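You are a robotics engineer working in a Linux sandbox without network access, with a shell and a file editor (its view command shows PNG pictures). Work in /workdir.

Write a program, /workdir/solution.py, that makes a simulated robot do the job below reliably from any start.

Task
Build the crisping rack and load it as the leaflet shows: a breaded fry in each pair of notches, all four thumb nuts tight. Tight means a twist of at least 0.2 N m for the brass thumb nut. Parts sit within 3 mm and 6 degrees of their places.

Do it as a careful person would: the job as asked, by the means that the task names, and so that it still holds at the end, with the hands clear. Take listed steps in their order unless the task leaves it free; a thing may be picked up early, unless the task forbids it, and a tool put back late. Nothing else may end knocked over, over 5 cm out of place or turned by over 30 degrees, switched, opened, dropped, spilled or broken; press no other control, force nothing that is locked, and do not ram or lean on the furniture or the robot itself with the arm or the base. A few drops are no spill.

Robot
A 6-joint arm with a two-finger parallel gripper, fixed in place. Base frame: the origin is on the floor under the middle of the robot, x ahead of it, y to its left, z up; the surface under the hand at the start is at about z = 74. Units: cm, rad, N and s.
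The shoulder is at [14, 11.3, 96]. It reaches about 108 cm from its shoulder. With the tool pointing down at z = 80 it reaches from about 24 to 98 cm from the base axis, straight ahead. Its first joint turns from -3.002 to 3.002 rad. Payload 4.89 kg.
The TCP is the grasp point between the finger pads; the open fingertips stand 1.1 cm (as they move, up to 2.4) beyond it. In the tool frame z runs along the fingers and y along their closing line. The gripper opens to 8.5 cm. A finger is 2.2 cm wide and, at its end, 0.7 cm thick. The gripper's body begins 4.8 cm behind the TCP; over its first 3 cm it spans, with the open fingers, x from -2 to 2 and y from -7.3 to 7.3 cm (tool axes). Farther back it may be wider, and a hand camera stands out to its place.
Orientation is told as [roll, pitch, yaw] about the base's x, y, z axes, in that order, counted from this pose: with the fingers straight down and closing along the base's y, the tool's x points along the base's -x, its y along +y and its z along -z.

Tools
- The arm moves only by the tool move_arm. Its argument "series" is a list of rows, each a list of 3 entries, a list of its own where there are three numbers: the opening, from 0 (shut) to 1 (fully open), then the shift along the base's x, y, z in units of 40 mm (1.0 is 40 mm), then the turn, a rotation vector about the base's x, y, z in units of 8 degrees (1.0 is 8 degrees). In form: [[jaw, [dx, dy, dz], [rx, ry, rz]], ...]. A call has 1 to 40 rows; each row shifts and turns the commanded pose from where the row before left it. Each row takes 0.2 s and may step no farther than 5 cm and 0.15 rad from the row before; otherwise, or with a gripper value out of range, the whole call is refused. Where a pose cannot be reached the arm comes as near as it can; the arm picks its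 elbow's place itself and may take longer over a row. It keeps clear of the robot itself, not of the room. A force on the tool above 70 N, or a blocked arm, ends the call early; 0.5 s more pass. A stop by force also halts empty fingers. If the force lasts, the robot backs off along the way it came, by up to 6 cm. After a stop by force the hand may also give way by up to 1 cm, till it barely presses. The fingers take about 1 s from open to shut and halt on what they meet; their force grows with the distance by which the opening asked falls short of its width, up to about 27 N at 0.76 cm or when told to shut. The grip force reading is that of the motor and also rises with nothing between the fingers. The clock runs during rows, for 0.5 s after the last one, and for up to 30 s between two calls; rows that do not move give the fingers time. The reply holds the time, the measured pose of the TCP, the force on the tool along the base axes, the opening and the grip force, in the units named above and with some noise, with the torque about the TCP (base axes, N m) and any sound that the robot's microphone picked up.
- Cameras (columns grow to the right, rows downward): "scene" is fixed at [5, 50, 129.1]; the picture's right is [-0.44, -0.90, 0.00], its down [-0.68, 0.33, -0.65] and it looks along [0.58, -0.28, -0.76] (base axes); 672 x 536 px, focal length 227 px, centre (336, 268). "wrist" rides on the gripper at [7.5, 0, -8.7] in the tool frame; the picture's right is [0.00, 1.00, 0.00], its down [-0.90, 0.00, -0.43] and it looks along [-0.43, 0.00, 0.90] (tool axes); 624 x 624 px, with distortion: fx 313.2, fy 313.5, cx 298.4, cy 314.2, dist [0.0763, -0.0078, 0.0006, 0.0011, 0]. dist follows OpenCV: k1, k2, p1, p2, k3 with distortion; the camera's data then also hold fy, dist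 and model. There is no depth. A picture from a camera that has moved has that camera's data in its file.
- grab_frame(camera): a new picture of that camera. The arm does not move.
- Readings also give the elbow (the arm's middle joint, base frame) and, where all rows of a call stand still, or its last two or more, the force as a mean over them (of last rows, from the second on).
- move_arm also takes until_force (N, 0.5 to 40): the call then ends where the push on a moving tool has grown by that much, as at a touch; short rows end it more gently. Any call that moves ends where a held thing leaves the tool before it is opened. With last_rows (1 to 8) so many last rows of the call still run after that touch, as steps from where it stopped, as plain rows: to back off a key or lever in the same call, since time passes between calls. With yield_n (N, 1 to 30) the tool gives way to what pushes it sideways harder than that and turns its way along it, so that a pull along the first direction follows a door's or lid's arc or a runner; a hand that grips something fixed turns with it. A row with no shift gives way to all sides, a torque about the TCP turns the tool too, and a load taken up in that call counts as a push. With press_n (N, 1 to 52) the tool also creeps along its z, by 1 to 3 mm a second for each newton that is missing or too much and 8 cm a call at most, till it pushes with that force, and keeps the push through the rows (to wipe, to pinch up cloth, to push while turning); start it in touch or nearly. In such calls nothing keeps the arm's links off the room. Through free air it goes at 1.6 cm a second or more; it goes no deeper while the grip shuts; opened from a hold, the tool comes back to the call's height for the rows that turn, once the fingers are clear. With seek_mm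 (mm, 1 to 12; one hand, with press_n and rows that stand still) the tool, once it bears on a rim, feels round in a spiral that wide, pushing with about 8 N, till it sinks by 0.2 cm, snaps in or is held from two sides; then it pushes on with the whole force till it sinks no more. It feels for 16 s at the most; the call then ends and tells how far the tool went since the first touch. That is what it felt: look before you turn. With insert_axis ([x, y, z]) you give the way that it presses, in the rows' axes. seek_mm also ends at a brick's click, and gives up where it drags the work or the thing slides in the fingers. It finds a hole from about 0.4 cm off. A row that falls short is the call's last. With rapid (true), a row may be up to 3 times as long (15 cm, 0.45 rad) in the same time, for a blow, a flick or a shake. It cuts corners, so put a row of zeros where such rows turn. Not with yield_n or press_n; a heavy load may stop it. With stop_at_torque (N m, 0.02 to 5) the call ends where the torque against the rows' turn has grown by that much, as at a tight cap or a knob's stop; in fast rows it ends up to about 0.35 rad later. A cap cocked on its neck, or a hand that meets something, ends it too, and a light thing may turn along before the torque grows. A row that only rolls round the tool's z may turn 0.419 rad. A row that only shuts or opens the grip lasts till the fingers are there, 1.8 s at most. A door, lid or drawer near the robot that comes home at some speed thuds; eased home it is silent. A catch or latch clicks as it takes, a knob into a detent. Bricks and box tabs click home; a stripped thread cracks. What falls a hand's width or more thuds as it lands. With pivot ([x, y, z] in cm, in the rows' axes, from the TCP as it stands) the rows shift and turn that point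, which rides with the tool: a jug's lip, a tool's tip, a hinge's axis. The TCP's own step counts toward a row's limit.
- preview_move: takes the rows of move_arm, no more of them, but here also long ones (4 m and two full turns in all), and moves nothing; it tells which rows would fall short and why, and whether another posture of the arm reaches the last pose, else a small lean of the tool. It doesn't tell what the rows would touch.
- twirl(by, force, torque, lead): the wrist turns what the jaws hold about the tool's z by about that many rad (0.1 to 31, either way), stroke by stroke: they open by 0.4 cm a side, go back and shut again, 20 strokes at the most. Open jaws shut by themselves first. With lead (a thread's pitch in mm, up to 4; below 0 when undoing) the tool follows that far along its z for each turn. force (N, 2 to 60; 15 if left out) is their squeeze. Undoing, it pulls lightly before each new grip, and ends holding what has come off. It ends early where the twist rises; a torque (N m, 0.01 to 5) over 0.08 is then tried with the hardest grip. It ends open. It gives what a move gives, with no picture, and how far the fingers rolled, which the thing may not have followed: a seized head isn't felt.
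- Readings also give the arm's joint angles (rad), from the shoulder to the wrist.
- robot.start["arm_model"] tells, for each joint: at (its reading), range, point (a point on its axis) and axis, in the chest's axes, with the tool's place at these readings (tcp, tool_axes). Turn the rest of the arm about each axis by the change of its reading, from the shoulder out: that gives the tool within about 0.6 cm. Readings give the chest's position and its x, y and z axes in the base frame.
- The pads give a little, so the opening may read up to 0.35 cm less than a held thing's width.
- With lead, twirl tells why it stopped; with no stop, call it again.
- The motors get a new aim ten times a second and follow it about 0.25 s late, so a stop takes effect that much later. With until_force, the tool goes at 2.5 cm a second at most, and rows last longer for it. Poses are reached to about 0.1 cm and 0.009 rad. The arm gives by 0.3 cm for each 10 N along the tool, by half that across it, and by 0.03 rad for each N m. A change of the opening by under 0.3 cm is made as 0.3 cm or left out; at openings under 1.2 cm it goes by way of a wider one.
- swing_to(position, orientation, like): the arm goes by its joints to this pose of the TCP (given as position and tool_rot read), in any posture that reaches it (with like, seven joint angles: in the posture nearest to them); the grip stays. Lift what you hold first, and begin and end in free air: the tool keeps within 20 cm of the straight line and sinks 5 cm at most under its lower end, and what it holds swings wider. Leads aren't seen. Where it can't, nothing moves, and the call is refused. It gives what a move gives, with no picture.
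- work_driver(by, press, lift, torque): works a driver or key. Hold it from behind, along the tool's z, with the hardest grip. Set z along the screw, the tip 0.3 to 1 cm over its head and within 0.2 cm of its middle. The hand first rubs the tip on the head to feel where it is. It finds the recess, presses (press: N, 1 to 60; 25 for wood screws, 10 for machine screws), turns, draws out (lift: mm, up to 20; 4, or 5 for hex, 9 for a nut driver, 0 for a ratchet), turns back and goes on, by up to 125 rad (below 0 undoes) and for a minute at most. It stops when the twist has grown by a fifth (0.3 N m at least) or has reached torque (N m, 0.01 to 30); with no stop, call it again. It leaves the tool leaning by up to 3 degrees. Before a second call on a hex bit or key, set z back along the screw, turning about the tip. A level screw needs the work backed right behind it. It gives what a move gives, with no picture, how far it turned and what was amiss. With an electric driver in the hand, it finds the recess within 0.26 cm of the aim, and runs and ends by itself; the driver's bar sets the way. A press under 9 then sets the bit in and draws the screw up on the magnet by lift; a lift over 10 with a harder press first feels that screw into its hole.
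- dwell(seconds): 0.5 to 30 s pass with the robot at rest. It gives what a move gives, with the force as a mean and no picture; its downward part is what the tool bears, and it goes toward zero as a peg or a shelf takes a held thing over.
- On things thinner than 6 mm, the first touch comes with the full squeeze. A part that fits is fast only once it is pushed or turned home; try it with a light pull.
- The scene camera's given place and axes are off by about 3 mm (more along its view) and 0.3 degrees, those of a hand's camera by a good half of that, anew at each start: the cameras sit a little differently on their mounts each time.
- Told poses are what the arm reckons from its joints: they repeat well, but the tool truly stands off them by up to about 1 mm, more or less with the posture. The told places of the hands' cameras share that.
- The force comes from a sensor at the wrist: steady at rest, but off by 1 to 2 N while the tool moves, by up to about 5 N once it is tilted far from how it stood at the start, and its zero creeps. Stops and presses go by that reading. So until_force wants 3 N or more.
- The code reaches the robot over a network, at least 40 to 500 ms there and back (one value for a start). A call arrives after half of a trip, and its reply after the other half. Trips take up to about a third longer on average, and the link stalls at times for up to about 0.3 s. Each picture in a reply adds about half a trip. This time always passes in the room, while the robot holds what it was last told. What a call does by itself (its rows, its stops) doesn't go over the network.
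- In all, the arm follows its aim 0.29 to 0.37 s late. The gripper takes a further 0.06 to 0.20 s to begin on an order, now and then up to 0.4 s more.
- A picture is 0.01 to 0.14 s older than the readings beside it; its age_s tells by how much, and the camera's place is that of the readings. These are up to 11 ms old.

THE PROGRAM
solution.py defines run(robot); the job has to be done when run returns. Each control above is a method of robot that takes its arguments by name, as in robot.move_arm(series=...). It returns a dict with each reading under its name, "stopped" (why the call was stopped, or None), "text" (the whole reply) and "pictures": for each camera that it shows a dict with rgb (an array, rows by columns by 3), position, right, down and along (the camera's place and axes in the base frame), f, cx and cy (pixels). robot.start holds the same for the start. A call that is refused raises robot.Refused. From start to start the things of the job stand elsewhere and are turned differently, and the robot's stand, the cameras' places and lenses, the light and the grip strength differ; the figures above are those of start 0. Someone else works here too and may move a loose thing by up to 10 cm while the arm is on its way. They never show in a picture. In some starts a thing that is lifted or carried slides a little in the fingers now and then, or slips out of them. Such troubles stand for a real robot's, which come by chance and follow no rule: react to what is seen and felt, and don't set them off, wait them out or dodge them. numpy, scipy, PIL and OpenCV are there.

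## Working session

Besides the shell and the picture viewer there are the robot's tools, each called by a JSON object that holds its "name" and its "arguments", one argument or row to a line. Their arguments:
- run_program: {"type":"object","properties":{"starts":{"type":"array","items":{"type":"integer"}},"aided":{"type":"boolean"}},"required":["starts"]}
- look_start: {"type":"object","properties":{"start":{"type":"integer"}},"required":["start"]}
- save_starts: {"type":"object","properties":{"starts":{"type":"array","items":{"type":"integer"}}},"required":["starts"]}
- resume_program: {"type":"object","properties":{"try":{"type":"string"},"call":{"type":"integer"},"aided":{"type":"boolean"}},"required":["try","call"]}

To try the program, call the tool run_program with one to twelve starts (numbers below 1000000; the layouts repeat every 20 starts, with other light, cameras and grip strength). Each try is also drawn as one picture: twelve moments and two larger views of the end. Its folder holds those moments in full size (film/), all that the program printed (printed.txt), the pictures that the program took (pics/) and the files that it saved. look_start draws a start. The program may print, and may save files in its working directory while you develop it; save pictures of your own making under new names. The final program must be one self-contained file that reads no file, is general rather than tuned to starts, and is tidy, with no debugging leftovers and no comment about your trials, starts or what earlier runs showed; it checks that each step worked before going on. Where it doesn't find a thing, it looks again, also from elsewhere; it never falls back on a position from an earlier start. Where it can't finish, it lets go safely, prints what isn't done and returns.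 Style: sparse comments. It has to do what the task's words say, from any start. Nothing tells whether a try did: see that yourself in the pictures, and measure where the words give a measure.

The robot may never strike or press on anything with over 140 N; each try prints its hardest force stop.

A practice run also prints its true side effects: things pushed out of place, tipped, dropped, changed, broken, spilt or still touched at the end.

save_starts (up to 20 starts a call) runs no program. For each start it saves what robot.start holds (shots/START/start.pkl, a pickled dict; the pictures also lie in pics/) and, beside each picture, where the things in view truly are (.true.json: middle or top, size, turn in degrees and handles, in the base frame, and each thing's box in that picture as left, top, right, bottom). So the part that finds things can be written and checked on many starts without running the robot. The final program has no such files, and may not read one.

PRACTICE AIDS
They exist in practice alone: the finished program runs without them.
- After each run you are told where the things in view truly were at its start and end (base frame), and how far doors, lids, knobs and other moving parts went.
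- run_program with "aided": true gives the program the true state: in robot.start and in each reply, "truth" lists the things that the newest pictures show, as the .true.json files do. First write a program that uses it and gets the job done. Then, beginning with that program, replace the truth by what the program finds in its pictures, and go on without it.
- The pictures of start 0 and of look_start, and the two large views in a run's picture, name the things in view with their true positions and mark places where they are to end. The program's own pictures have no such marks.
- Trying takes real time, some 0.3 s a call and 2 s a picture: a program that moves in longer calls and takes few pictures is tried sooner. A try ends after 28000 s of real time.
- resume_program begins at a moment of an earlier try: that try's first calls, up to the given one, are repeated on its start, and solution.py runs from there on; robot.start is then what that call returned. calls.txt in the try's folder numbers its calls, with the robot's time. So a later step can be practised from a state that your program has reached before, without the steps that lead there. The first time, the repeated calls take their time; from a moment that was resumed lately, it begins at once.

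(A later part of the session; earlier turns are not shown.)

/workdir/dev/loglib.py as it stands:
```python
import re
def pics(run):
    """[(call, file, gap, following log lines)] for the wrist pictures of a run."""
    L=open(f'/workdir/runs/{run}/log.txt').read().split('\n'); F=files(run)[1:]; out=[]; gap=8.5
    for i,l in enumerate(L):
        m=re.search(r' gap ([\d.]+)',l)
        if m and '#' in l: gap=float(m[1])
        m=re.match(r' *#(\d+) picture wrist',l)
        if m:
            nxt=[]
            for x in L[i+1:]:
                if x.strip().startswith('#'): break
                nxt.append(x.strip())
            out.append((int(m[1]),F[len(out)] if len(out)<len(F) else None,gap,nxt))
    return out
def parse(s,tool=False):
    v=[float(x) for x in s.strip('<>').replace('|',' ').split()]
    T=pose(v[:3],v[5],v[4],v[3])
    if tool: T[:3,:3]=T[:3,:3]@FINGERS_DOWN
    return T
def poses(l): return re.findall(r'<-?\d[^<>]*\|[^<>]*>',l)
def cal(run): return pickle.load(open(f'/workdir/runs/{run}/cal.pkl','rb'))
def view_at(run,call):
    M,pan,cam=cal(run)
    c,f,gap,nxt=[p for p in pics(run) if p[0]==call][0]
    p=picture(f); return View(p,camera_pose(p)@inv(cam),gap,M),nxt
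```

{"name": "run_program", "arguments": {
  "starts": [200,201,204,215,216,217,208,209,214,213,203,207]
}}

```text
start 200: the program ran to its end; ended at 1307 s after 311 calls; force stops 0; side effects: none; picture: runs/025_start200/film.png
truly, at the start (base frame, cm): drip pan middle [54.5, 25.3, 79.6], turned -40.0 degrees; notched rail middle [17.3, 33.2, 74.9], turned -36.0 degrees; rack spacer middle [28.9, 49.4, 76.0], turned 177.0 degrees; notched rail middle [22.3, 37.1, 74.9], turned -46.0 degrees; rack spacer middle [33.9, 62.7, 76.0], turned 103.0 degrees; notched rail middle [26.5, 41.9, 74.9], turned -35.0 degrees; rack spacer middle [52.3, 48.1, 76.0], turned -71.0 degrees; notched rail middle [43.4, 57.4, 74.9], turned -121.0 degrees; rack spacer middle [28.8, 21.3, 76.0], turned 179.0 degrees; breaded fry middle [67.8, 0.8, 75.3], turned -47.0 degrees; breaded fry middle [71.2, -3.2, 75.3], turned -51.0 degrees; breaded fry middle [74.5, -7.1, 75.3], turned -48.0 degrees; breaded fry middle [77.9, -11.1, 75.3], turned -52.0 degrees; breaded fry middle [78.0, 9.5, 75.3], turned -50.0 degrees; breaded fry middle [81.3, 5.5, 75.3], turned -46.0 degrees; breaded fry middle [84.7, 1.6, 75.3], turned -51.0 degrees
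truly, at the end (base frame, cm): drip pan middle [54.5, 25.3, 79.6], turned -40.0 degrees; notched rail middle [56.8, 27.9, 82.9], turned -40.0 degrees; rack spacer middle [65.6, 20.6, 80.0], turned -178.0 degrees; notched rail middle [52.2, 22.5, 82.9], turned 140.0 degrees; rack spacer middle [60.9, 15.1, 80.0], turned 93.0 degrees; notched rail middle [52.1, 22.5, 77.1], turned -40.0 degrees; rack spacer middle [48.1, 35.4, 80.0], turned -52.0 degrees; notched rail middle [56.8, 28.0, 77.1], turned 140.0 degrees; rack spacer middle [43.4, 29.9, 80.0], turned -154.0 degrees; breaded fry middle [56.2, 23.8, 77.9], turned -41.0 degrees; breaded fry middle [49.5, 29.5, 77.9], turned -40.0 degrees; breaded fry middle [56.2, 23.9, 83.7], turned -40.0 degrees; breaded fry middle [49.4, 29.6, 83.7], turned -40.0 degrees; breaded fry middle [59.5, 21.0, 77.9], turned -41.0 degrees; breaded fry middle [59.5, 21.0, 83.7], turned -40.0 degrees; breaded fry middle [52.8, 26.7, 83.7], turned -40.0 degrees
The rack is built, tightened and loaded.

start 201: the program ran to its end; ended at 1245 s after 311 calls; force stops 0; side effects: none; picture: runs/025_start201/film.png
truly, at the start (base frame, cm): drip pan middle [66.2, 23.1, 79.6], turned -48.0 degrees; notched rail middle [31.4, 33.1, 74.9], turned -49.0 degrees; rack spacer middle [60.9, 57.9, 76.0], turned 13.0 degrees; notched rail middle [35.8, 37.9, 74.9], turned -43.0 degrees; rack spacer middle [48.9, 60.3, 76.0], turned 57.0 degrees; notched rail middle [39.4, 43.7, 74.9], turned -42.0 degrees; rack spacer middle [54.1, 47.0, 76.0], turned -26.0 degrees; notched rail middle [46.7, 47.1, 74.9], turned -46.0 degrees; rack spacer middle [68.4, 45.5, 76.0], turned 164.0 degrees; breaded fry middle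 [79.7, 2.7, 75.3], turned -43.0 degrees; breaded fry middle [83.4, -0.9, 75.3], turned -47.0 degrees; breaded fry middle [87.1, -4.6, 75.3], turned -44.0 degrees; breaded fry middle [90.8, -8.2, 75.3], turned -48.0 degrees; breaded fry middle [89.1, 12.3, 75.3], turned -46.0 degrees; breaded fry middle [92.8, 8.6, 75.3], turned -42.0 degrees; breaded fry middle [96.5, 5.0, 75.3], turned -47.0 degrees
truly, at the end (base frame, cm): drip pan middle [66.2, 23.1, 79.6], turned -48.0 degrees; notched rail middle [63.6, 20.6, 82.9], turned -48.0 degrees; rack spacer middle [76.6, 17.0, 80.0], turned 19.0 degrees; notched rail middle [63.6, 20.6, 77.1], turned -47.0 degrees; rack spacer middle [71.4, 12.1, 80.0], turned 55.0 degrees; notched rail middle [68.9, 25.5, 82.9], turned -48.0 degrees; rack spacer middle [55.8, 29.1, 80.0], turned -14.0 degrees; notched rail middle [68.9, 25.5, 77.1], turned -48.0 degrees; rack spacer middle [61.1, 34.0, 80.0], turned 177.0 degrees; breaded fry middle [67.7, 21.4, 77.9], turned -48.0 degrees; breaded fry middle [64.8, 24.6, 77.9], turned -48.0 degrees; breaded fry middle [70.7, 18.2, 83.7], turned -48.0 degrees; breaded fry middle [67.7, 21.4, 83.7], turned -48.0 degrees; breaded fry middle [70.7, 18.1, 77.9], turned -48.0 degrees; breaded fry middle [61.8, 28.0, 77.9], turned -47.0 degrees; breaded fry middle [64.7, 24.7, 83.7], turned -47.0 degrees
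The rack is built, tightened and loaded.

start 204: the program ran to its end; ended at 1234 s after 316 calls; force stops 0; side effects: none; picture: runs/025_start204/film.png
truly, at the start (base frame, cm): drip pan middle [47.8, 27.6, 79.6], turned -41.0 degrees; notched rail middle [16.2, 41.8, 74.9], turned -48.0 degrees; rack spacer middle [8.9, 40.0, 76.0], turned -132.0 degrees; notched rail middle [31.1, 64.9, 74.9], turned 84.0 degrees; rack spacer middle [34.7, 51.3, 76.0], turned -30.0 degrees; notched rail middle [21.8, 45.7, 74.9], turned -53.0 degrees; rack spacer middle [13.2, 37.8, 76.0], turned -76.0 degrees; notched rail middle [25.9, 51.3, 74.9], turned -46.0 degrees; rack spacer middle [27.7, 29.6, 76.0], turned 171.0 degrees; breaded fry middle [58.1, -2.6, 75.3], turned -38.0 degrees; breaded fry middle [62.1, -5.9, 75.3], turned -42.0 degrees; breaded fry middle [66.1, -9.2, 75.3], turned -39.0 degrees; breaded fry middle [70.1, -12.5, 75.3], turned -43.0 degrees; breaded fry middle [66.6, 7.8, 75.3], turned -41.0 degrees; breaded fry middle [70.6, 4.4, 75.3], turned -37.0 degrees; breaded fry middle [74.6, 1.1, 75.3], turned -42.0 degrees
truly, at the end (base frame, cm): drip pan middle [47.7, 27.5, 79.6], turned -41.0 degrees; notched rail middle [45.4, 24.8, 82.9], turned 139.0 degrees; rack spacer middle [53.9, 17.2, 80.0], turned 171.0 degrees; notched rail middle [50.1, 30.2, 77.1], turned -41.0 degrees; rack spacer middle [41.4, 37.8, 80.0], turned -25.0 degrees; notched rail middle [45.3, 24.8, 77.1], turned 139.0 degrees; rack spacer middle [58.8, 22.6, 80.0], turned -103.0 degrees; notched rail middle [50.1, 30.2, 82.9], turned 139.0 degrees; rack spacer middle [36.6, 32.4, 80.0], turned -171.0 degrees; breaded fry middle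 [42.7, 31.8, 77.9], turned -41.0 degrees; breaded fry middle [52.6, 23.1, 83.7], turned -41.0 degrees; breaded fry middle [46.0, 28.9, 83.7], turned -41.0 degrees; breaded fry middle [42.7, 31.8, 83.7], turned -41.0 degrees; breaded fry middle [52.7, 23.2, 77.9], turned -42.0 degrees; breaded fry middle [49.4, 26.0, 77.9], turned -41.0 degrees; breaded fry middle [49.3, 26.0, 83.7], turned -41.0 degrees
The rack is built, tightened and loaded.

start 215: the program ran to its end; ended at 1176 s after 318 calls; force stops 0; side effects: none; picture: runs/025_start215/film.png
truly, at the start (base frame, cm): drip pan middle [63.7, 21.6, 79.6], turned -48.0 degrees; notched rail middle [25.9, 29.8, 74.9], turned -46.0 degrees; rack spacer middle [59.9, 43.7, 76.0], turned 19.0 degrees; notched rail middle [31.6, 32.7, 74.9], turned -48.0 degrees; rack spacer middle [55.4, 40.8, 76.0], turned -79.0 degrees; notched rail middle [37.4, 37.3, 74.9], turned -37.0 degrees; rack spacer middle [40.4, 56.4, 76.0], turned -50.0 degrees; notched rail middle [42.0, 44.8, 74.9], turned -34.0 degrees; rack spacer middle [43.9, 20.3, 76.0], turned -98.0 degrees; breaded fry middle [74.1, -5.3, 75.3], turned -32.0 degrees; breaded fry middle [78.4, -8.2, 75.3], turned -36.0 degrees; breaded fry middle [82.7, -11.1, 75.3], turned -33.0 degrees; breaded fry middle [86.9, -14.1, 75.3], turned -37.0 degrees; breaded fry middle [81.7, 5.8, 75.3], turned -35.0 degrees; breaded fry middle [85.9, 2.9, 75.3], turned -31.0 degrees; breaded fry middle [90.2, -0.1, 75.3], turned -36.0 degrees
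truly, at the end (base frame, cm): drip pan middle [63.6, 21.6, 79.6], turned -48.0 degrees; notched rail middle [61.0, 19.1, 82.9], turned -48.0 degrees; rack spacer middle [74.0, 15.4, 80.0], turned 31.0 degrees; notched rail middle [61.0, 19.1, 77.1], turned -48.0 degrees; rack spacer middle [58.5, 32.4, 80.0], turned -70.0 degrees; notched rail middle [66.3, 24.0, 77.1], turned -48.0 degrees; rack spacer middle [68.6, 10.5, 80.0], turned -53.0 degrees; notched rail middle [66.3, 24.0, 82.9], turned -48.0 degrees; rack spacer middle [53.2, 27.6, 80.0], turned -70.0 degrees; breaded fry middle [65.1, 19.9, 77.9], turned -48.0 degrees; breaded fry middle [68.0, 16.6, 83.7], turned -48.0 degrees; breaded fry middle [62.1, 23.2, 83.7], turned -48.0 degrees; breaded fry middle [59.2, 26.4, 83.7], turned -48.0 degrees; breaded fry middle [68.1, 16.5, 77.9], turned -48.0 degrees; breaded fry middle [62.1, 23.2, 77.9], turned -48.0 degrees; breaded fry middle [59.2, 26.4, 77.9], turned -48.0 degrees
The rack is built, tightened and loaded.

start 216: the program ran to its end; ended at 1204 s after 302 calls; force stops 0; side effects: none; picture: runs/025_start216/film.png
truly, at the start (base frame, cm): drip pan middle [65.9, 23.7, 79.6], turned -44.0 degrees; notched rail middle [29.2, 29.4, 74.9], turned -43.0 degrees; rack spacer middle [57.6, 57.8, 76.0], turned 37.0 degrees; notched rail middle [34.1, 36.2, 74.9], turned 147.0 degrees; rack spacer middle [60.0, 60.9, 76.0], turned -127.0 degrees; notched rail middle [41.6, 41.9, 74.9], turned -43.0 degrees; rack spacer middle [52.8, 56.3, 76.0], turned -109.0 degrees; notched rail middle [47.2, 48.6, 74.9], turned -40.0 degrees; rack spacer middle [67.0, 41.7, 76.0], turned 95.0 degrees; breaded fry middle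 [78.3, 0.7, 75.3], turned -46.0 degrees; breaded fry middle [81.8, -3.2, 75.3], turned -50.0 degrees; breaded fry middle [85.3, -7.1, 75.3], turned -47.0 degrees; breaded fry middle [88.7, -10.9, 75.3], turned -51.0 degrees; breaded fry middle [88.3, 9.6, 75.3], turned -49.0 degrees; breaded fry middle [91.8, 5.7, 75.3], turned -45.0 degrees; breaded fry middle [95.2, 1.9, 75.3], turned -50.0 degrees
truly, at the end (base frame, cm): drip pan middle [65.9, 23.7, 79.6], turned -44.0 degrees; notched rail middle [63.5, 21.1, 82.9], turned -44.0 degrees; rack spacer middle [76.7, 18.4, 80.0], turned 38.0 degrees; notched rail middle [68.4, 26.3, 82.9], turned 136.0 degrees; rack spacer middle [71.8, 13.1, 80.0], turned -126.0 degrees; notched rail middle [63.5, 21.1, 77.1], turned -44.0 degrees; rack spacer middle [55.1, 29.0, 80.0], turned -112.0 degrees; notched rail middle [68.4, 26.3, 77.1], turned -44.0 degrees; rack spacer middle [60.1, 34.2, 80.0], turned 125.0 degrees; breaded fry middle [70.7, 19.1, 77.9], turned -44.0 degrees; breaded fry middle [64.3, 25.2, 77.9], turned -44.0 degrees; breaded fry middle [67.6, 22.2, 83.7], turned -44.0 degrees; breaded fry middle [64.3, 25.2, 83.7], turned -44.0 degrees; breaded fry middle [67.5, 22.2, 77.9], turned -44.0 degrees; breaded fry middle [61.1, 28.3, 77.9], turned -44.0 degrees; breaded fry middle [70.7, 19.1, 83.7], turned -44.0 degrees
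The rack is built, tightened and loaded.

start 217: the program ran to its end; ended at 1175 s after 303 calls; force stops 0; side effects: none; picture: runs/025_start217/film.png
truly, at the start (base frame, cm): drip pan middle [59.3, 32.6, 79.6], turned -47.0 degrees; notched rail middle [22.5, 40.2, 74.9], turned -45.0 degrees; rack spacer middle [44.1, 43.2, 76.0], turned 46.0 degrees; notched rail middle [28.6, 43.6, 74.9], turned -39.0 degrees; rack spacer middle [52.0, 55.6, 76.0], turned 25.0 degrees; notched rail middle [32.2, 48.8, 74.9], turned -44.0 degrees; rack spacer middle [22.0, 35.1, 76.0], turned 24.0 degrees; notched rail middle [39.7, 58.0, 74.9], turned -40.0 degrees; rack spacer middle [37.5, 26.9, 76.0], turned -30.0 degrees; breaded fry middle [68.7, 5.5, 75.3], turned -54.0 degrees; breaded fry middle [71.6, 1.2, 75.3], turned -58.0 degrees; breaded fry middle [74.5, -3.1, 75.3], turned -55.0 degrees; breaded fry middle [77.4, -7.4, 75.3], turned -59.0 degrees; breaded fry middle [79.9, 13.0, 75.3], turned -57.0 degrees; breaded fry middle [82.8, 8.7, 75.3], turned -53.0 degrees; breaded fry middle [85.7, 4.3, 75.3], turned -58.0 degrees
truly, at the end (base frame, cm): drip pan middle [59.3, 32.6, 79.6], turned -47.0 degrees; notched rail middle [56.7, 30.2, 82.9], turned 133.0 degrees; rack spacer middle [69.7, 26.5, 80.0], turned -2.0 degrees; notched rail middle [56.7, 30.1, 77.1], turned -47.0 degrees; rack spacer middle [54.1, 43.4, 80.0], turned 20.0 degrees; notched rail middle [61.9, 35.0, 82.9], turned 133.0 degrees; rack spacer middle [64.4, 21.6, 80.0], turned 20.0 degrees; notched rail middle [62.0, 35.0, 77.1], turned -47.0 degrees; rack spacer middle [48.8, 38.5, 80.0], turned -3.0 degrees; breaded fry middle [60.8, 30.9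, 77.9], turned -48.0 degrees; breaded fry middle [63.7, 27.7, 83.7], turned -47.0 degrees; breaded fry middle [60.8, 30.9, 83.7], turned -47.0 degrees; breaded fry middle [54.8, 37.5, 83.7], turned -47.0 degrees; breaded fry middle [63.7, 27.7, 77.9], turned -48.0 degrees; breaded fry middle [57.8, 34.2, 77.9], turned -47.0 degrees; breaded fry middle [54.9, 37.4, 77.9], turned -47.0 degrees
The rack is built, tightened and loaded.

start 208: the program ran to its end; ended at 1216 s after 314 calls; force stops 0; side effects: none; picture: runs/025_start208/film.png
truly, at the start (base frame, cm): drip pan middle [78.9, 27.1, 79.6], turned -45.0 degrees; notched rail middle [41.9, 36.1, 74.9], turned -41.0 degrees; rack spacer middle [64.5, 22.1, 76.0], turned -125.0 degrees; notched rail middle [46.0, 43.4, 74.9], turned -41.0 degrees; rack spacer middle [37.9, 32.8, 76.0], turned -166.0 degrees; notched rail middle [50.5, 47.3, 74.9], turned -47.0 degrees; rack spacer middle [49.5, 62.2, 76.0], turned 155.0 degrees; notched rail middle [58.7, 48.2, 74.9], turned -53.0 degrees; rack spacer middle [62.7, 65.0, 76.0], turned 98.0 degrees; breaded fry middle [85.3, -1.5, 75.3], turned -34.0 degrees; breaded fry middle [89.5, -4.6, 75.3], turned -38.0 degrees; breaded fry middle [93.7, -7.6, 75.3], turned -35.0 degrees; breaded fry middle [97.9, -10.7, 75.3], turned -39.0 degrees; breaded fry middle [93.1, 9.3, 75.3], turned -37.0 degrees; breaded fry middle [97.3, 6.3, 75.3], turned -33.0 degrees; breaded fry middle [101.5, 3.2, 75.3], turned -38.0 degrees
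truly, at the end (base frame, cm): drip pan middle [78.8, 27.0, 79.6], turned -45.0 degrees; notched rail middle [81.4, 29.5, 82.9], turned -45.0 degrees; rack spacer middle [68.1, 32.5, 80.0], turned -95.0 degrees; notched rail middle [76.4, 24.4, 82.9], turned -45.0 degrees; rack spacer middle [84.4, 16.3, 80.0], turned -157.0 degrees; notched rail middle [76.3, 24.4, 77.1], turned -45.0 degrees; rack spacer middle [89.5, 21.5, 80.0], turned 158.0 degrees; notched rail middle [81.4, 29.5, 77.1], turned -45.0 degrees; rack spacer middle [73.2, 37.6, 80.0], turned 99.0 degrees; breaded fry middle [77.4, 28.5, 77.9], turned -45.0 degrees; breaded fry middle [74.2, 31.6, 77.9], turned -45.0 degrees; breaded fry middle [80.4, 25.4, 77.9], turned -45.0 degrees; breaded fry middle [80.4, 25.4, 83.7], turned -45.0 degrees; breaded fry middle [83.5, 22.3, 77.9], turned -45.0 degrees; breaded fry middle [83.5, 22.3, 83.7], turned -45.0 degrees; breaded fry middle [77.2, 28.5, 83.7], turned -45.0 degrees
The rack is built, tightened and loaded.

start 209: the program ran to its end; ended at 1250 s after 311 calls; force stops 0; side effects: none; picture: runs/025_start209/film.png
truly, at the start (base frame, cm): drip pan middle [52.8, 29.6, 79.6], turned -45.0 degrees; notched rail middle [17.0, 39.8, 74.9], turned -56.0 degrees; rack spacer middle [53.4, 46.5, 76.0], turned -175.0 degrees; notched rail middle [21.4, 45.6, 74.9], turned -47.0 degrees; rack spacer middle [45.0, 54.6, 76.0], turned -133.0 degrees; notched rail middle [49.7, 67.5, 74.9], turned 44.0 degrees; rack spacer middle [30.6, 66.5, 76.0], turned 41.0 degrees; notched rail middle [33.3, 53.1, 74.9], turned -39.0 degrees; rack spacer middle [31.6, 41.4, 76.0], turned -129.0 degrees; breaded fry middle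 [65.5, 10.0, 75.3], turned -53.0 degrees; breaded fry middle [68.5, 5.8, 75.3], turned -57.0 degrees; breaded fry middle [71.5, 1.5, 75.3], turned -54.0 degrees; breaded fry middle [74.5, -2.7, 75.3], turned -58.0 degrees; breaded fry middle [76.4, 17.8, 75.3], turned -56.0 degrees; breaded fry middle [79.4, 13.5, 75.3], turned -52.0 degrees; breaded fry middle [82.4, 9.3, 75.3], turned -57.0 degrees
truly, at the end (base frame, cm): drip pan middle [52.8, 29.6, 79.6], turned -45.0 degrees; notched rail middle [55.3, 32.2, 82.9], turned 135.0 degrees; rack spacer middle [47.2, 40.2, 80.0], turned -146.0 degrees; notched rail middle [50.3, 27.0, 82.9], turned 135.0 degrees; rack spacer middle [63.6, 24.1, 80.0], turned -133.0 degrees; notched rail middle [55.3, 32.2, 77.1], turned -44.0 degrees; rack spacer middle [58.5, 18.9, 80.0], turned 24.0 degrees; notched rail middle [50.3, 27.1, 77.1], turned -45.0 degrees; rack spacer middle [42.1, 35.1, 80.0], turned -128.0 degrees; breaded fry middle [57.6, 24.9, 77.9], turned -45.0 degrees; breaded fry middle [51.3, 31.1, 77.9], turned -44.0 degrees; breaded fry middle [54.5, 28.0, 83.7], turned -44.0 degrees; breaded fry middle [51.3, 31.1, 83.7], turned -45.0 degrees; breaded fry middle [54.4, 28.0, 77.9], turned -44.0 degrees; breaded fry middle [48.1, 34.1, 77.9], turned -44.0 degrees; breaded fry middle [57.5, 24.9, 83.7], turned -45.0 degrees
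The rack is built, tightened and loaded.

start 214: the program ran to its end; ended at 1291 s after 302 calls; force stops 0; side effects: none; picture: runs/025_start214/film.png
truly, at the start (base frame, cm): drip pan middle [70.6, 33.6, 79.6], turned -51.0 degrees; notched rail middle [39.2, 31.7, 74.9], turned 148.0 degrees; notched rail middle [36.9, 45.1, 74.9], turned -40.0 degrees; rack spacer middle [62.0, 70.5, 76.0], turned -74.0 degrees; notched rail middle [39.8, 49.1, 74.9], turned -46.0 degrees; rack spacer middle [52.1, 63.8, 76.0], turned 175.0 degrees; notched rail middle [46.3, 54.3, 74.9], turned -45.0 degrees; rack spacer middle [57.4, 26.9, 76.0], turned 49.0 degrees; breaded fry middle [76.9, 7.2, 75.3], turned -40.0 degrees; breaded fry middle [80.7, 3.7, 75.3], turned -44.0 degrees; breaded fry middle [84.6, 0.2, 75.3], turned -41.0 degrees; breaded fry middle [88.4, -3.3, 75.3], turned -45.0 degrees; breaded fry middle [85.9, 17.1, 75.3], turned -43.0 degrees; breaded fry middle [89.8, 13.6, 75.3], turned -39.0 degrees; breaded fry middle [93.6, 10.1, 75.3], turned -44.0 degrees; breaded fry middle [97.4, 6.6, 75.3], turned -41.0 degrees
truly, at the end (base frame, cm): drip pan middle [70.5, 33.6, 79.6], turned -51.0 degrees; notched rail middle [73.3, 35.9, 77.1], turned 129.0 degrees; rack spacer middle [74.9, 22.4, 80.0], turned 90.0 degrees; notched rail middle [67.8, 31.4, 82.9], turned -51.0 degrees; rack spacer middle [80.6, 26.9, 80.0], turned -72.0 degrees; notched rail middle [73.3, 35.9, 82.9], turned -51.0 degrees; rack spacer middle [66.1, 44.8, 80.0], turned 169.0 degrees; notched rail middle [67.8, 31.4, 77.1], turned -51.0 degrees; rack spacer middle [60.5, 40.2, 80.0], turned 72.0 degrees; breaded fry middle [72.0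, 31.8, 77.9], turned -51.0 degrees; breaded fry middle [74.7, 28.4, 83.7], turned -51.0 degrees; breaded fry middle [71.9, 31.8, 83.7], turned -51.0 degrees; breaded fry middle [69.1, 35.3, 83.7], turned -51.0 degrees; breaded fry middle [74.7, 28.5, 77.9], turned -51.0 degrees; breaded fry middle [69.1, 35.3, 77.9], turned -51.0 degrees; breaded fry middle [66.4, 38.8, 77.9], turned -51.0 degrees
The rack is built, tightened and loaded.

start 213: the program ran to its end; ended at 1303 s after 307 calls; force stops 0; side effects: none; picture: runs/025_start213/film.png
truly, at the start (base frame, cm): drip pan middle [70.2, 20.3, 79.6], turned -45.0 degrees; notched rail middle [36.5, 29.4, 74.9], turned -39.0 degrees; rack spacer middle [57.2, 62.3, 76.0], turned 15.0 degrees; notched rail middle [39.4, 34.0, 74.9], turned -44.0 degrees; rack spacer middle [28.1, 30.8, 76.0], turned 135.0 degrees; notched rail middle [45.0, 35.7, 74.9], turned -46.0 degrees; rack spacer middle [77.6, 35.9, 76.0], turned 93.0 degrees; notched rail middle [51.4, 45.4, 74.9], turned -70.0 degrees; rack spacer middle [83.5, 26.5, 76.0], turned 104.0 degrees; breaded fry middle [76.6, -3.5, 75.3], turned -47.0 degrees; breaded fry middle [80.0, -7.4, 75.3], turned -51.0 degrees; breaded fry middle [83.4, -11.4, 75.3], turned -48.0 degrees; breaded fry middle [86.8, -15.3, 75.3], turned -52.0 degrees; breaded fry middle [86.7, 5.3, 75.3], turned -50.0 degrees; breaded fry middle [90.1, 1.3, 75.3], turned -46.0 degrees; breaded fry middle [93.6, -2.6, 75.3], turned -51.0 degrees
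truly, at the end (base frame, cm): drip pan middle [70.2, 20.3, 79.6], turned -45.0 degrees; notched rail middle [67.6, 17.6, 77.1], turned -45.0 degrees; rack spacer middle [75.8, 9.7, 80.0], turned 24.0 degrees; notched rail middle [67.6, 17.7, 82.9], turned -45.0 degrees; rack spacer middle [59.5, 25.8, 80.0], turned 159.0 degrees; notched rail middle [72.7, 22.8, 77.1], turned -45.0 degrees; rack spacer middle [64.6, 30.9, 80.0], turned 121.0 degrees; notched rail middle [72.7, 22.8, 82.9], turned 135.0 degrees; rack spacer middle [80.9, 14.8, 80.0], turned 134.0 degrees; breaded fry middle [71.8, 18.8, 77.9], turned -45.0 degrees; breaded fry middle [65.5, 24.9, 77.9], turned -44.0 degrees; breaded fry middle [71.8, 18.8, 83.7], turned -45.0 degrees; breaded fry middle [68.7, 21.9, 83.7], turned -45.0 degrees; breaded fry middle [74.9, 15.7, 77.9], turned -45.0 degrees; breaded fry middle [68.7, 21.8, 77.9], turned -44.0 degrees; breaded fry middle [74.9, 15.7, 83.7], turned -45.0 degrees
The rack is built, tightened and loaded.

start 203: the program ran to its end; ended at 542 s after 285 calls; force stops 0; side effects: none; picture: runs/025_start203/film.png
truly, at the start (base frame, cm): drip pan middle [71.0, 26.3, 79.6], turned -44.0 degrees; notched rail middle [42.4, 30.0, 74.9], turned -43.0 degrees; rack spacer middle [61.2, 49.7, 76.0], turned 111.0 degrees; notched rail middle [29.6, 35.3, 74.9], turned 142.0 degrees; rack spacer middle [36.2, 44.0, 76.0], turned 129.0 degrees; notched rail middle [76.7, 43.8, 74.9], turned -47.0 degrees; rack spacer middle [68.9, 45.3, 76.0], turned -118.0 degrees; notched rail middle [47.4, 44.0, 74.9], turned -53.0 degrees; rack spacer middle [57.5, 53.1, 76.0], turned -42.0 degrees; breaded fry middle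 [80.3, -2.9, 75.3], turned -30.0 degrees; breaded fry middle [84.8, -5.7, 75.3], turned -34.0 degrees; breaded fry middle [89.2, -8.4, 75.3], turned -31.0 degrees; breaded fry middle [93.6, -11.2, 75.3], turned -35.0 degrees; breaded fry middle [87.4, 8.4, 75.3], turned -33.0 degrees; breaded fry middle [91.8, 5.7, 75.3], turned -29.0 degrees; breaded fry middle [96.3, 2.9, 75.3], turned -34.0 degrees
truly, at the end (base frame, cm): drip pan middle [71.0, 26.3, 79.6], turned -44.0 degrees; notched rail middle [42.4, 30.0, 74.9], turned -43.0 degrees; rack spacer middle [60.2, 31.8, 80.0], turned 158.0 degrees; notched rail middle [31.0, 37.0, 75.0], turned 142.0 degrees; rack spacer middle [76.7, 15.7, 80.0], turned 113.0 degrees; notched rail middle [73.6, 28.9, 77.1], turned -44.0 degrees; rack spacer middle [65.3, 36.9, 80.0], turned -115.0 degrees; notched rail middle [68.5, 23.8, 77.1], turned -45.0 degrees; rack spacer middle [81.8, 20.9, 80.0], turned -23.0 degrees; breaded fry middle [72.5, 24.8, 77.9], turned -45.0 degrees; breaded fry middle [84.8, -5.7, 75.3], turned -34.0 degrees; breaded fry middle [89.2, -8.4, 75.3], turned -31.0 degrees; breaded fry middle [93.6, -11.2, 75.3], turned -35.0 degrees; breaded fry middle [75.7, 21.7, 77.9], turned -44.0 degrees; breaded fry middle [69.4, 27.9, 77.9], turned -45.0 degrees; breaded fry middle [66.3, 30.9, 77.9], turned -44.0 degrees
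Stopped: a rail would not go into its place
Not done: 2 of the upper rails, 4 of the thumb nuts, 4 of the upper fries

start 207: the program ran to its end; ended at 1210 s after 310 calls; force stops 0; side effects: none; picture: runs/025_start207/film.png
truly, at the start (base frame, cm): drip pan middle [73.0, 32.3, 79.6], turned -45.0 degrees; notched rail middle [36.9, 39.4, 74.9], turned -39.0 degrees; rack spacer middle [62.0, 71.6, 76.0], turned -45.0 degrees; notched rail middle [44.3, 45.3, 74.9], turned -45.0 degrees; rack spacer middle [55.8, 55.4, 76.0], turned -125.0 degrees; notched rail middle [47.3, 50.0, 74.9], turned -42.0 degrees; rack spacer middle [71.9, 51.0, 76.0], turned -90.0 degrees; notched rail middle [50.8, 53.5, 74.9], turned -44.0 degrees; rack spacer middle [78.4, 44.0, 76.0], turned -35.0 degrees; breaded fry middle [87.0, 9.2, 75.3], turned -51.0 degrees; breaded fry middle [90.2, 5.1, 75.3], turned -55.0 degrees; breaded fry middle [93.3, 0.9, 75.3], turned -52.0 degrees; breaded fry middle [96.5, -3.2, 75.3], turned -56.0 degrees; breaded fry middle [97.7, 17.3, 75.3], turned -54.0 degrees; breaded fry middle [100.8, 13.2, 75.3], turned -50.0 degrees; breaded fry middle [104.0, 9.0, 75.3], turned -55.0 degrees
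truly, at the end (base frame, cm): drip pan middle [73.0, 32.2, 79.6], turned -45.0 degrees; notched rail middle [70.5, 29.6, 82.9], turned -45.0 degrees; rack spacer middle [78.6, 21.5, 80.0], turned -45.0 degrees; notched rail middle [70.5, 29.6, 77.1], turned -45.0 degrees; rack spacer middle [83.7, 26.6, 80.0], turned -124.0 degrees; notched rail middle [75.6, 34.7, 77.1], turned -45.0 degrees; rack spacer middle [67.5, 42.9, 80.0], turned -66.0 degrees; notched rail middle [75.6, 34.7, 82.9], turned -45.0 degrees; rack spacer middle [62.3, 37.7, 80.0], turned -23.0 degrees; breaded fry middle [77.6, 27.5, 77.9], turned -45.0 degrees; breaded fry middle [74.6, 30.6, 77.9], turned -45.0 degrees; breaded fry middle [71.5, 33.7, 77.9], turned -45.0 degrees; breaded fry middle [77.6, 27.5, 83.7], turned -45.0 degrees; breaded fry middle [68.3, 36.8, 77.9], turned -45.0 degrees; breaded fry middle [74.4, 30.5, 83.7], turned -45.0 degrees; breaded fry middle [71.4, 33.7, 83.7], turned -45.0 degrees
The rack is built, tightened and loaded.
```

```bash
cd /workdir; python3 dev/digest.py 025 | cut -c1-190 | grep -v "mount\|line_up -> None\|place -> False" | head -110
```

```text
== 025_start200 real 2224.2 {'grab_frame': 149.7, 'move_arm': 644.8, 'twirl': 1386.6} 29.6
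   #159 rail < pick -> False
   #159 rail > search rail
   held rail 0.83 seat rail 0.80 held fry 1.00 seat fry 0.75 held spacer 0.89 seat spacer 0.69 held thumb 0.96 seat thumb 0.81 | fry grip (5.4, 6.5) ['38/3', '37/3', '38/3', '38/3']
== 025_start201 real 2289.0 {'grab_frame': 139.0, 'move_arm': 602.0, 'twirl': 1498.1} 30.0
   #282 fry held x 0.17 dz 0.16 pitch 0.144 sup 1.00
   #296 fry held x 0.23 dz 0.33 pitch 0.297 sup 0.94
   #302 fry seated False fry <61.56 27.81 83.70|0.000 0.000 -2.398> 0.75
   #306 fry seated False fry <61.52 27.81 83.70|0.000 0.000 -2.391> 0.68
   #308 fry seated False fry <61.55 27.80 83.70|0.000 0.000 -2.397> 0.77
   held rail 0.75 seat rail 0.77 held fry 0.94 seat fry 0.68 held spacer 0.81 seat spacer 0.62 held thumb 0.98 seat thumb 0.85 | fry grip (5.5, 9.0) ['38/3', '38/3', '38/3', '38/3']
== 025_start203 real 689.0 {'grab_frame': 135.3, 'move_arm': 501.5} 29.8
   #38 rail < pick -> False
   #38 rail > search rail
   #131 spacer held x 0.42 dz 0.24 pitch -0.056 sup 0.70
   #134 spacer < thread_on -> False
   #137 spacer held x 0.17 dz 0.71 pitch -0.058 sup 0.62
   #174 rail DROP [29.57, 35.27, 85.4] [in row 6
   #174 rail > search rail
   #183 rail < pick -> False
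   #183 rail > search rail
   #190 rail < pick -> False
   #190 rail > search rail
   #197 rail < pick -> False
   #197 rail > search rail
   #204 rail < pick -> False
   #204 rail > search rail
   #211 rail < pick -> False
   #211 rail > search rail
   #218 rail < pick -> False
   #218 rail > search rail
   #225 rail < pick -> False
   #225 rail > search rail
   #232 rail < pick -> False
   #232 rail > search rail
   #239 rail < pick -> False
   #239 rail > search rail
   #246 rail < pick -> False
   #246 rail > search rail
   #253 rail < pick -> False
   #253 rail > search rail
   #260 rail < pick -> False
   #260 rail > search rail
   #267 rail < pick -> False
   #267 rail > search rail
   #274 rail < pick -> False
   #274 rail > search rail
   #281 rail < pick -> False
   #281 rail > search rail
   held rail 0.80 seat rail 0.81 held fry 1.00 seat fry 0.90 held spacer 0.62 seat spacer 0.64 | fry grip (5.2, 8.0) []
== 025_start204 real 2251.5 {'grab_frame': 137.7, 'move_arm': 634.9, 'twirl': 1434.5} 29.9
   #201 thumb DROP [56.12, 40.01, 84.66] in row 5
   #201 thumb > search thumb nut
   #214 thumb < thread_on -> False
   held rail 0.83 seat rail 0.76 held fry 1.00 seat fry 0.69 held spacer 0.91 seat spacer 0.63 held thumb 0.98 seat thumb 0.73 | fry grip (5.5, 7.7) ['38/3', '38/3', '38/3', '38/3']
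== 025_start207 real 2174.3 {'grab_frame': 139.0, 'move_arm': 607.3, 'twirl': 1370.9} 30.7
   #95 fry held x 0.05 dz 0.07 pitch 0.151 sup 1.00
   #148 spacer held x 0.11 dz 0.11 pitch 0.154 sup 0.99
   #251 fry held x 0.16 dz 0.18 pitch 0.153 sup 1.00
   #265 fry held x 0.14 dz 0.48 pitch 0.287 sup 0.94
   #271 fry seated False fry <74.37 30.43 83.70|0.000 0.000 -2.362> 0.83
   #281 fry held x 0.33 dz 0.53 pitch 0.433 sup 0.96
   #295 fry held x 0.44 dz 0.46 pitch 0.597 sup 1.00
   #301 fry seated False fry <68.23 36.61 83.70|0.000 0.000 -2.362> 0.83
   #305 fry seated False fry <74.35 30.50 83.70|0.000 0.000 -2.350> 0.68
   #307 fry seated False fry <74.34 30.44 83.70|0.000 0.000 -2.354> 0.78
   held rail 0.86 seat rail 0.80 held fry 0.94 seat fry 0.63 held spacer 0.83 seat spacer 0.59 held thumb 0.98 seat thumb 0.69 | fry grip (4.4, 7.2) ['38/3', '38/3', '38/3', '38/3']
== 025_start208 real 2140.2 {'grab_frame': 129.3, 'move_arm': 603.9, 'twirl': 1356.0} 30.0
   #236 thumb held x -0.14 dz 0.25 pitch -0.032 sup 1.00
   #238 thumb < thread_on -> False
   #241 thumb held x -0.16 dz 0.26 pitch -0.061 sup 1.00
   #261 fry held x 0.07 dz 0.11 pitch 0.136 sup 1.00
   #275 fry held x 0.32 dz 0.35 pitch 0.332 sup 0.92
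   #289 fry held x 0.37 dz 0.27 pitch 0.440 sup 0.99
   #305 fry held x -0.82 dz 0.19 pitch -0.874 sup 0.98
   held rail 0.86 seat rail 0.81 held fry 0.92 seat fry 0.62 held spacer 0.87 seat spacer 0.69 held thumb 0.96 seat thumb 0.86 | fry grip (4.1, 7.9) ['38/3', '38/3', '38/3', '38/3']
== 025_start209 real 2179.5 {'grab_frame': 138.4, 'move_arm': 618.5, 'twirl': 1379.5} 29.5
   #201 thumb < pick -> False
   #201 thumb > search thumb nut
   held rail 0.79 seat rail 0.78 held fry 1.00 seat fry 0.78 held spacer 0.81 seat spacer 0.62 held thumb 0.96 seat thumb 0.79 | fry grip (4.1, 6.0) ['38/3', '38/3', '38/3', '38/3']
== 025_start213 real 2270.6 {'grab_frame': 148.1, 'move_arm': 685.3, 'twirl': 1382.1} 30.5
   #176 rail < thread_on -> False
   #298 fry held x 0.28 dz 0.24 pitch 0.150 sup 1.00
   held rail 0.85 seat rail 0.80 held fry 1.00 seat fry 0.69 held spacer 0.83 seat spacer 0.62 held thumb 0.96 seat thumb 0.77 | fry grip (5.3, 7.6) ['38/3', '37/3', '38/3', '38/3']
== 025_start214 real 2193.8 {'grab_frame': 140.9, 'move_arm': 615.5, 'twirl': 1390.7} 28.8
   #293 fry held x 0.12 dz 0.22 pitch 0.135 sup 0.99
   held rail 0.74 seat rail 0.78 held fry 0.99 seat fry 0.76 held spacer 0.79 seat spacer 0.68 held thumb 0.96 seat thumb 0.78 | fry grip (6.6, 9.2) ['39/3', '38/3', '39/3', '38/3']
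== 025_start215 real 2152.6 {'grab_frame': 136.1, 'move_arm': 567.7, 'twirl': 1392.1} 30.1
   #38 rail < pick -> False
   #38 rail > search rail
   #248 thumb < thread_on -> False
   held rail 0.80 seat rail 0.77 held fry 0.97 seat fry 0.69 held spacer 0.79 seat spacer 0.63 held thumb 0.98 seat thumb 0.71 | fry grip (4.8, 8.0) ['38/3', '38/3', '38/3', '38/3']
== 025_start216 real 2176.9 {'grab_frame': 132.1, 'move_arm': 596.9, 'twirl': 1401.7} 28.1
   #293 fry held x 0.09 dz 0.14 pitch 0.141 sup 1.00
   held rail 0.86 seat rail 0.81 held fry 1.00 seat fry 0.62 held spacer 0.82 seat spacer 0.59 held thumb 0.96 seat thumb 0.73 | fry grip (4.1, 6.8) ['38/3', '38/3', '38/3', '37/3']
== 025_start217 real 2144.3 {'grab_frame': 130.3, 'move_arm': 572.2, 'twirl': 1382.9} 31.1
   held rail 0.81 seat rail 0.75 held fry 0.97 seat fry 0.74 held spacer 0.81 seat spacer 0.65 held thumb 0.98 seat thumb 0.79 | fry grip (5.1, 7.3) ['38/3', '38/3', '38/3', '38/3']
```

```bash
cd /workdir; ls; ls dev; wc -l dev/p*.py; cat dev/mk.sh; cat dev/off.py
```

```text
dev
pics
runs
shots
solution.py
start0
a.jpg
a.png
b.png
bak1
base.py
c.png
cal0.pkl
cam.py
collect.py
digest.py
ed.py
exp2.py
exp3.py
exp4.py
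exp5.py
exp6.py
lib.py
loglib.py
m_scene_0.jpg
m_scene_12.jpg
m_scene_18.jpg
m_scene_6.jpg
m_wrist_0.jpg
m_wrist_12.jpg
m_wrist_18.jpg
m_wrist_6.jpg
mk.sh
mo.py
mont.py
off.py
p1_head.py
p2a_view.py
p2b_parts.py
p2c_find.py
p3_arm.py
p4_job.py
p9_dev.py
quick.py
rec.sh
show.py
t1.py
t10.py
t11.py
t12.py
t13.py
t14.py
t15.py
t16.py
t17.py
t2.py
t20.py
t21.py
t22.py
t23.py
t24.py
t25.py
t26.py
t27.py
t28.py
t29.py
t3.py
t30.py
t31.py
t32.py
t33.py
t4.py
t5.py
t6.py
t7.py
t8.py
t9.py
   82 dev/p1_head.py
  215 dev/p2a_view.py
  114 dev/p2b_parts.py
  190 dev/p2c_find.py
  139 dev/p3_arm.py
  608 dev/p4_job.py
   84 dev/p9_dev.py
 1432 total
cd /workdir; cat dev/p1_head.py dev/p2a_view.py dev/p2b_parts.py dev/p2c_find.py dev/p3_arm.py dev/p4*.py > solution.py
[ "$1" = final ] || cat dev/p9_dev.py >> solution.py
python3 -m pyflakes solution.py 2>/dev/null; python3 -c "import ast;ast.parse(open('solution.py').read())"; wc -l solution.py
exec(open('/workdir/dev/lib.py').read()); exec(open('/workdir/dev/loglib.py').read())
for _f in sorted(glob.glob('/workdir/dev/p[34]*.py')): exec(compile(open(_f).read(),_f,'exec'))
class Fake:
    def __init__(s,n): s.start=pickle.load(open(f'/workdir/shots/{n%20}/start.pkl','rb'))
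def job_of(run):
    j=Job(Fake(int(run.split('start')[1]))); j.mount,j.pan,j.camera=cal(run)
    V=[view_at(run,p[0])[0] for p in pics(run)[:9]]
    j.leaflet=find_leaflet(V)
    for v in V: j.take_stock(v)
    return j
```

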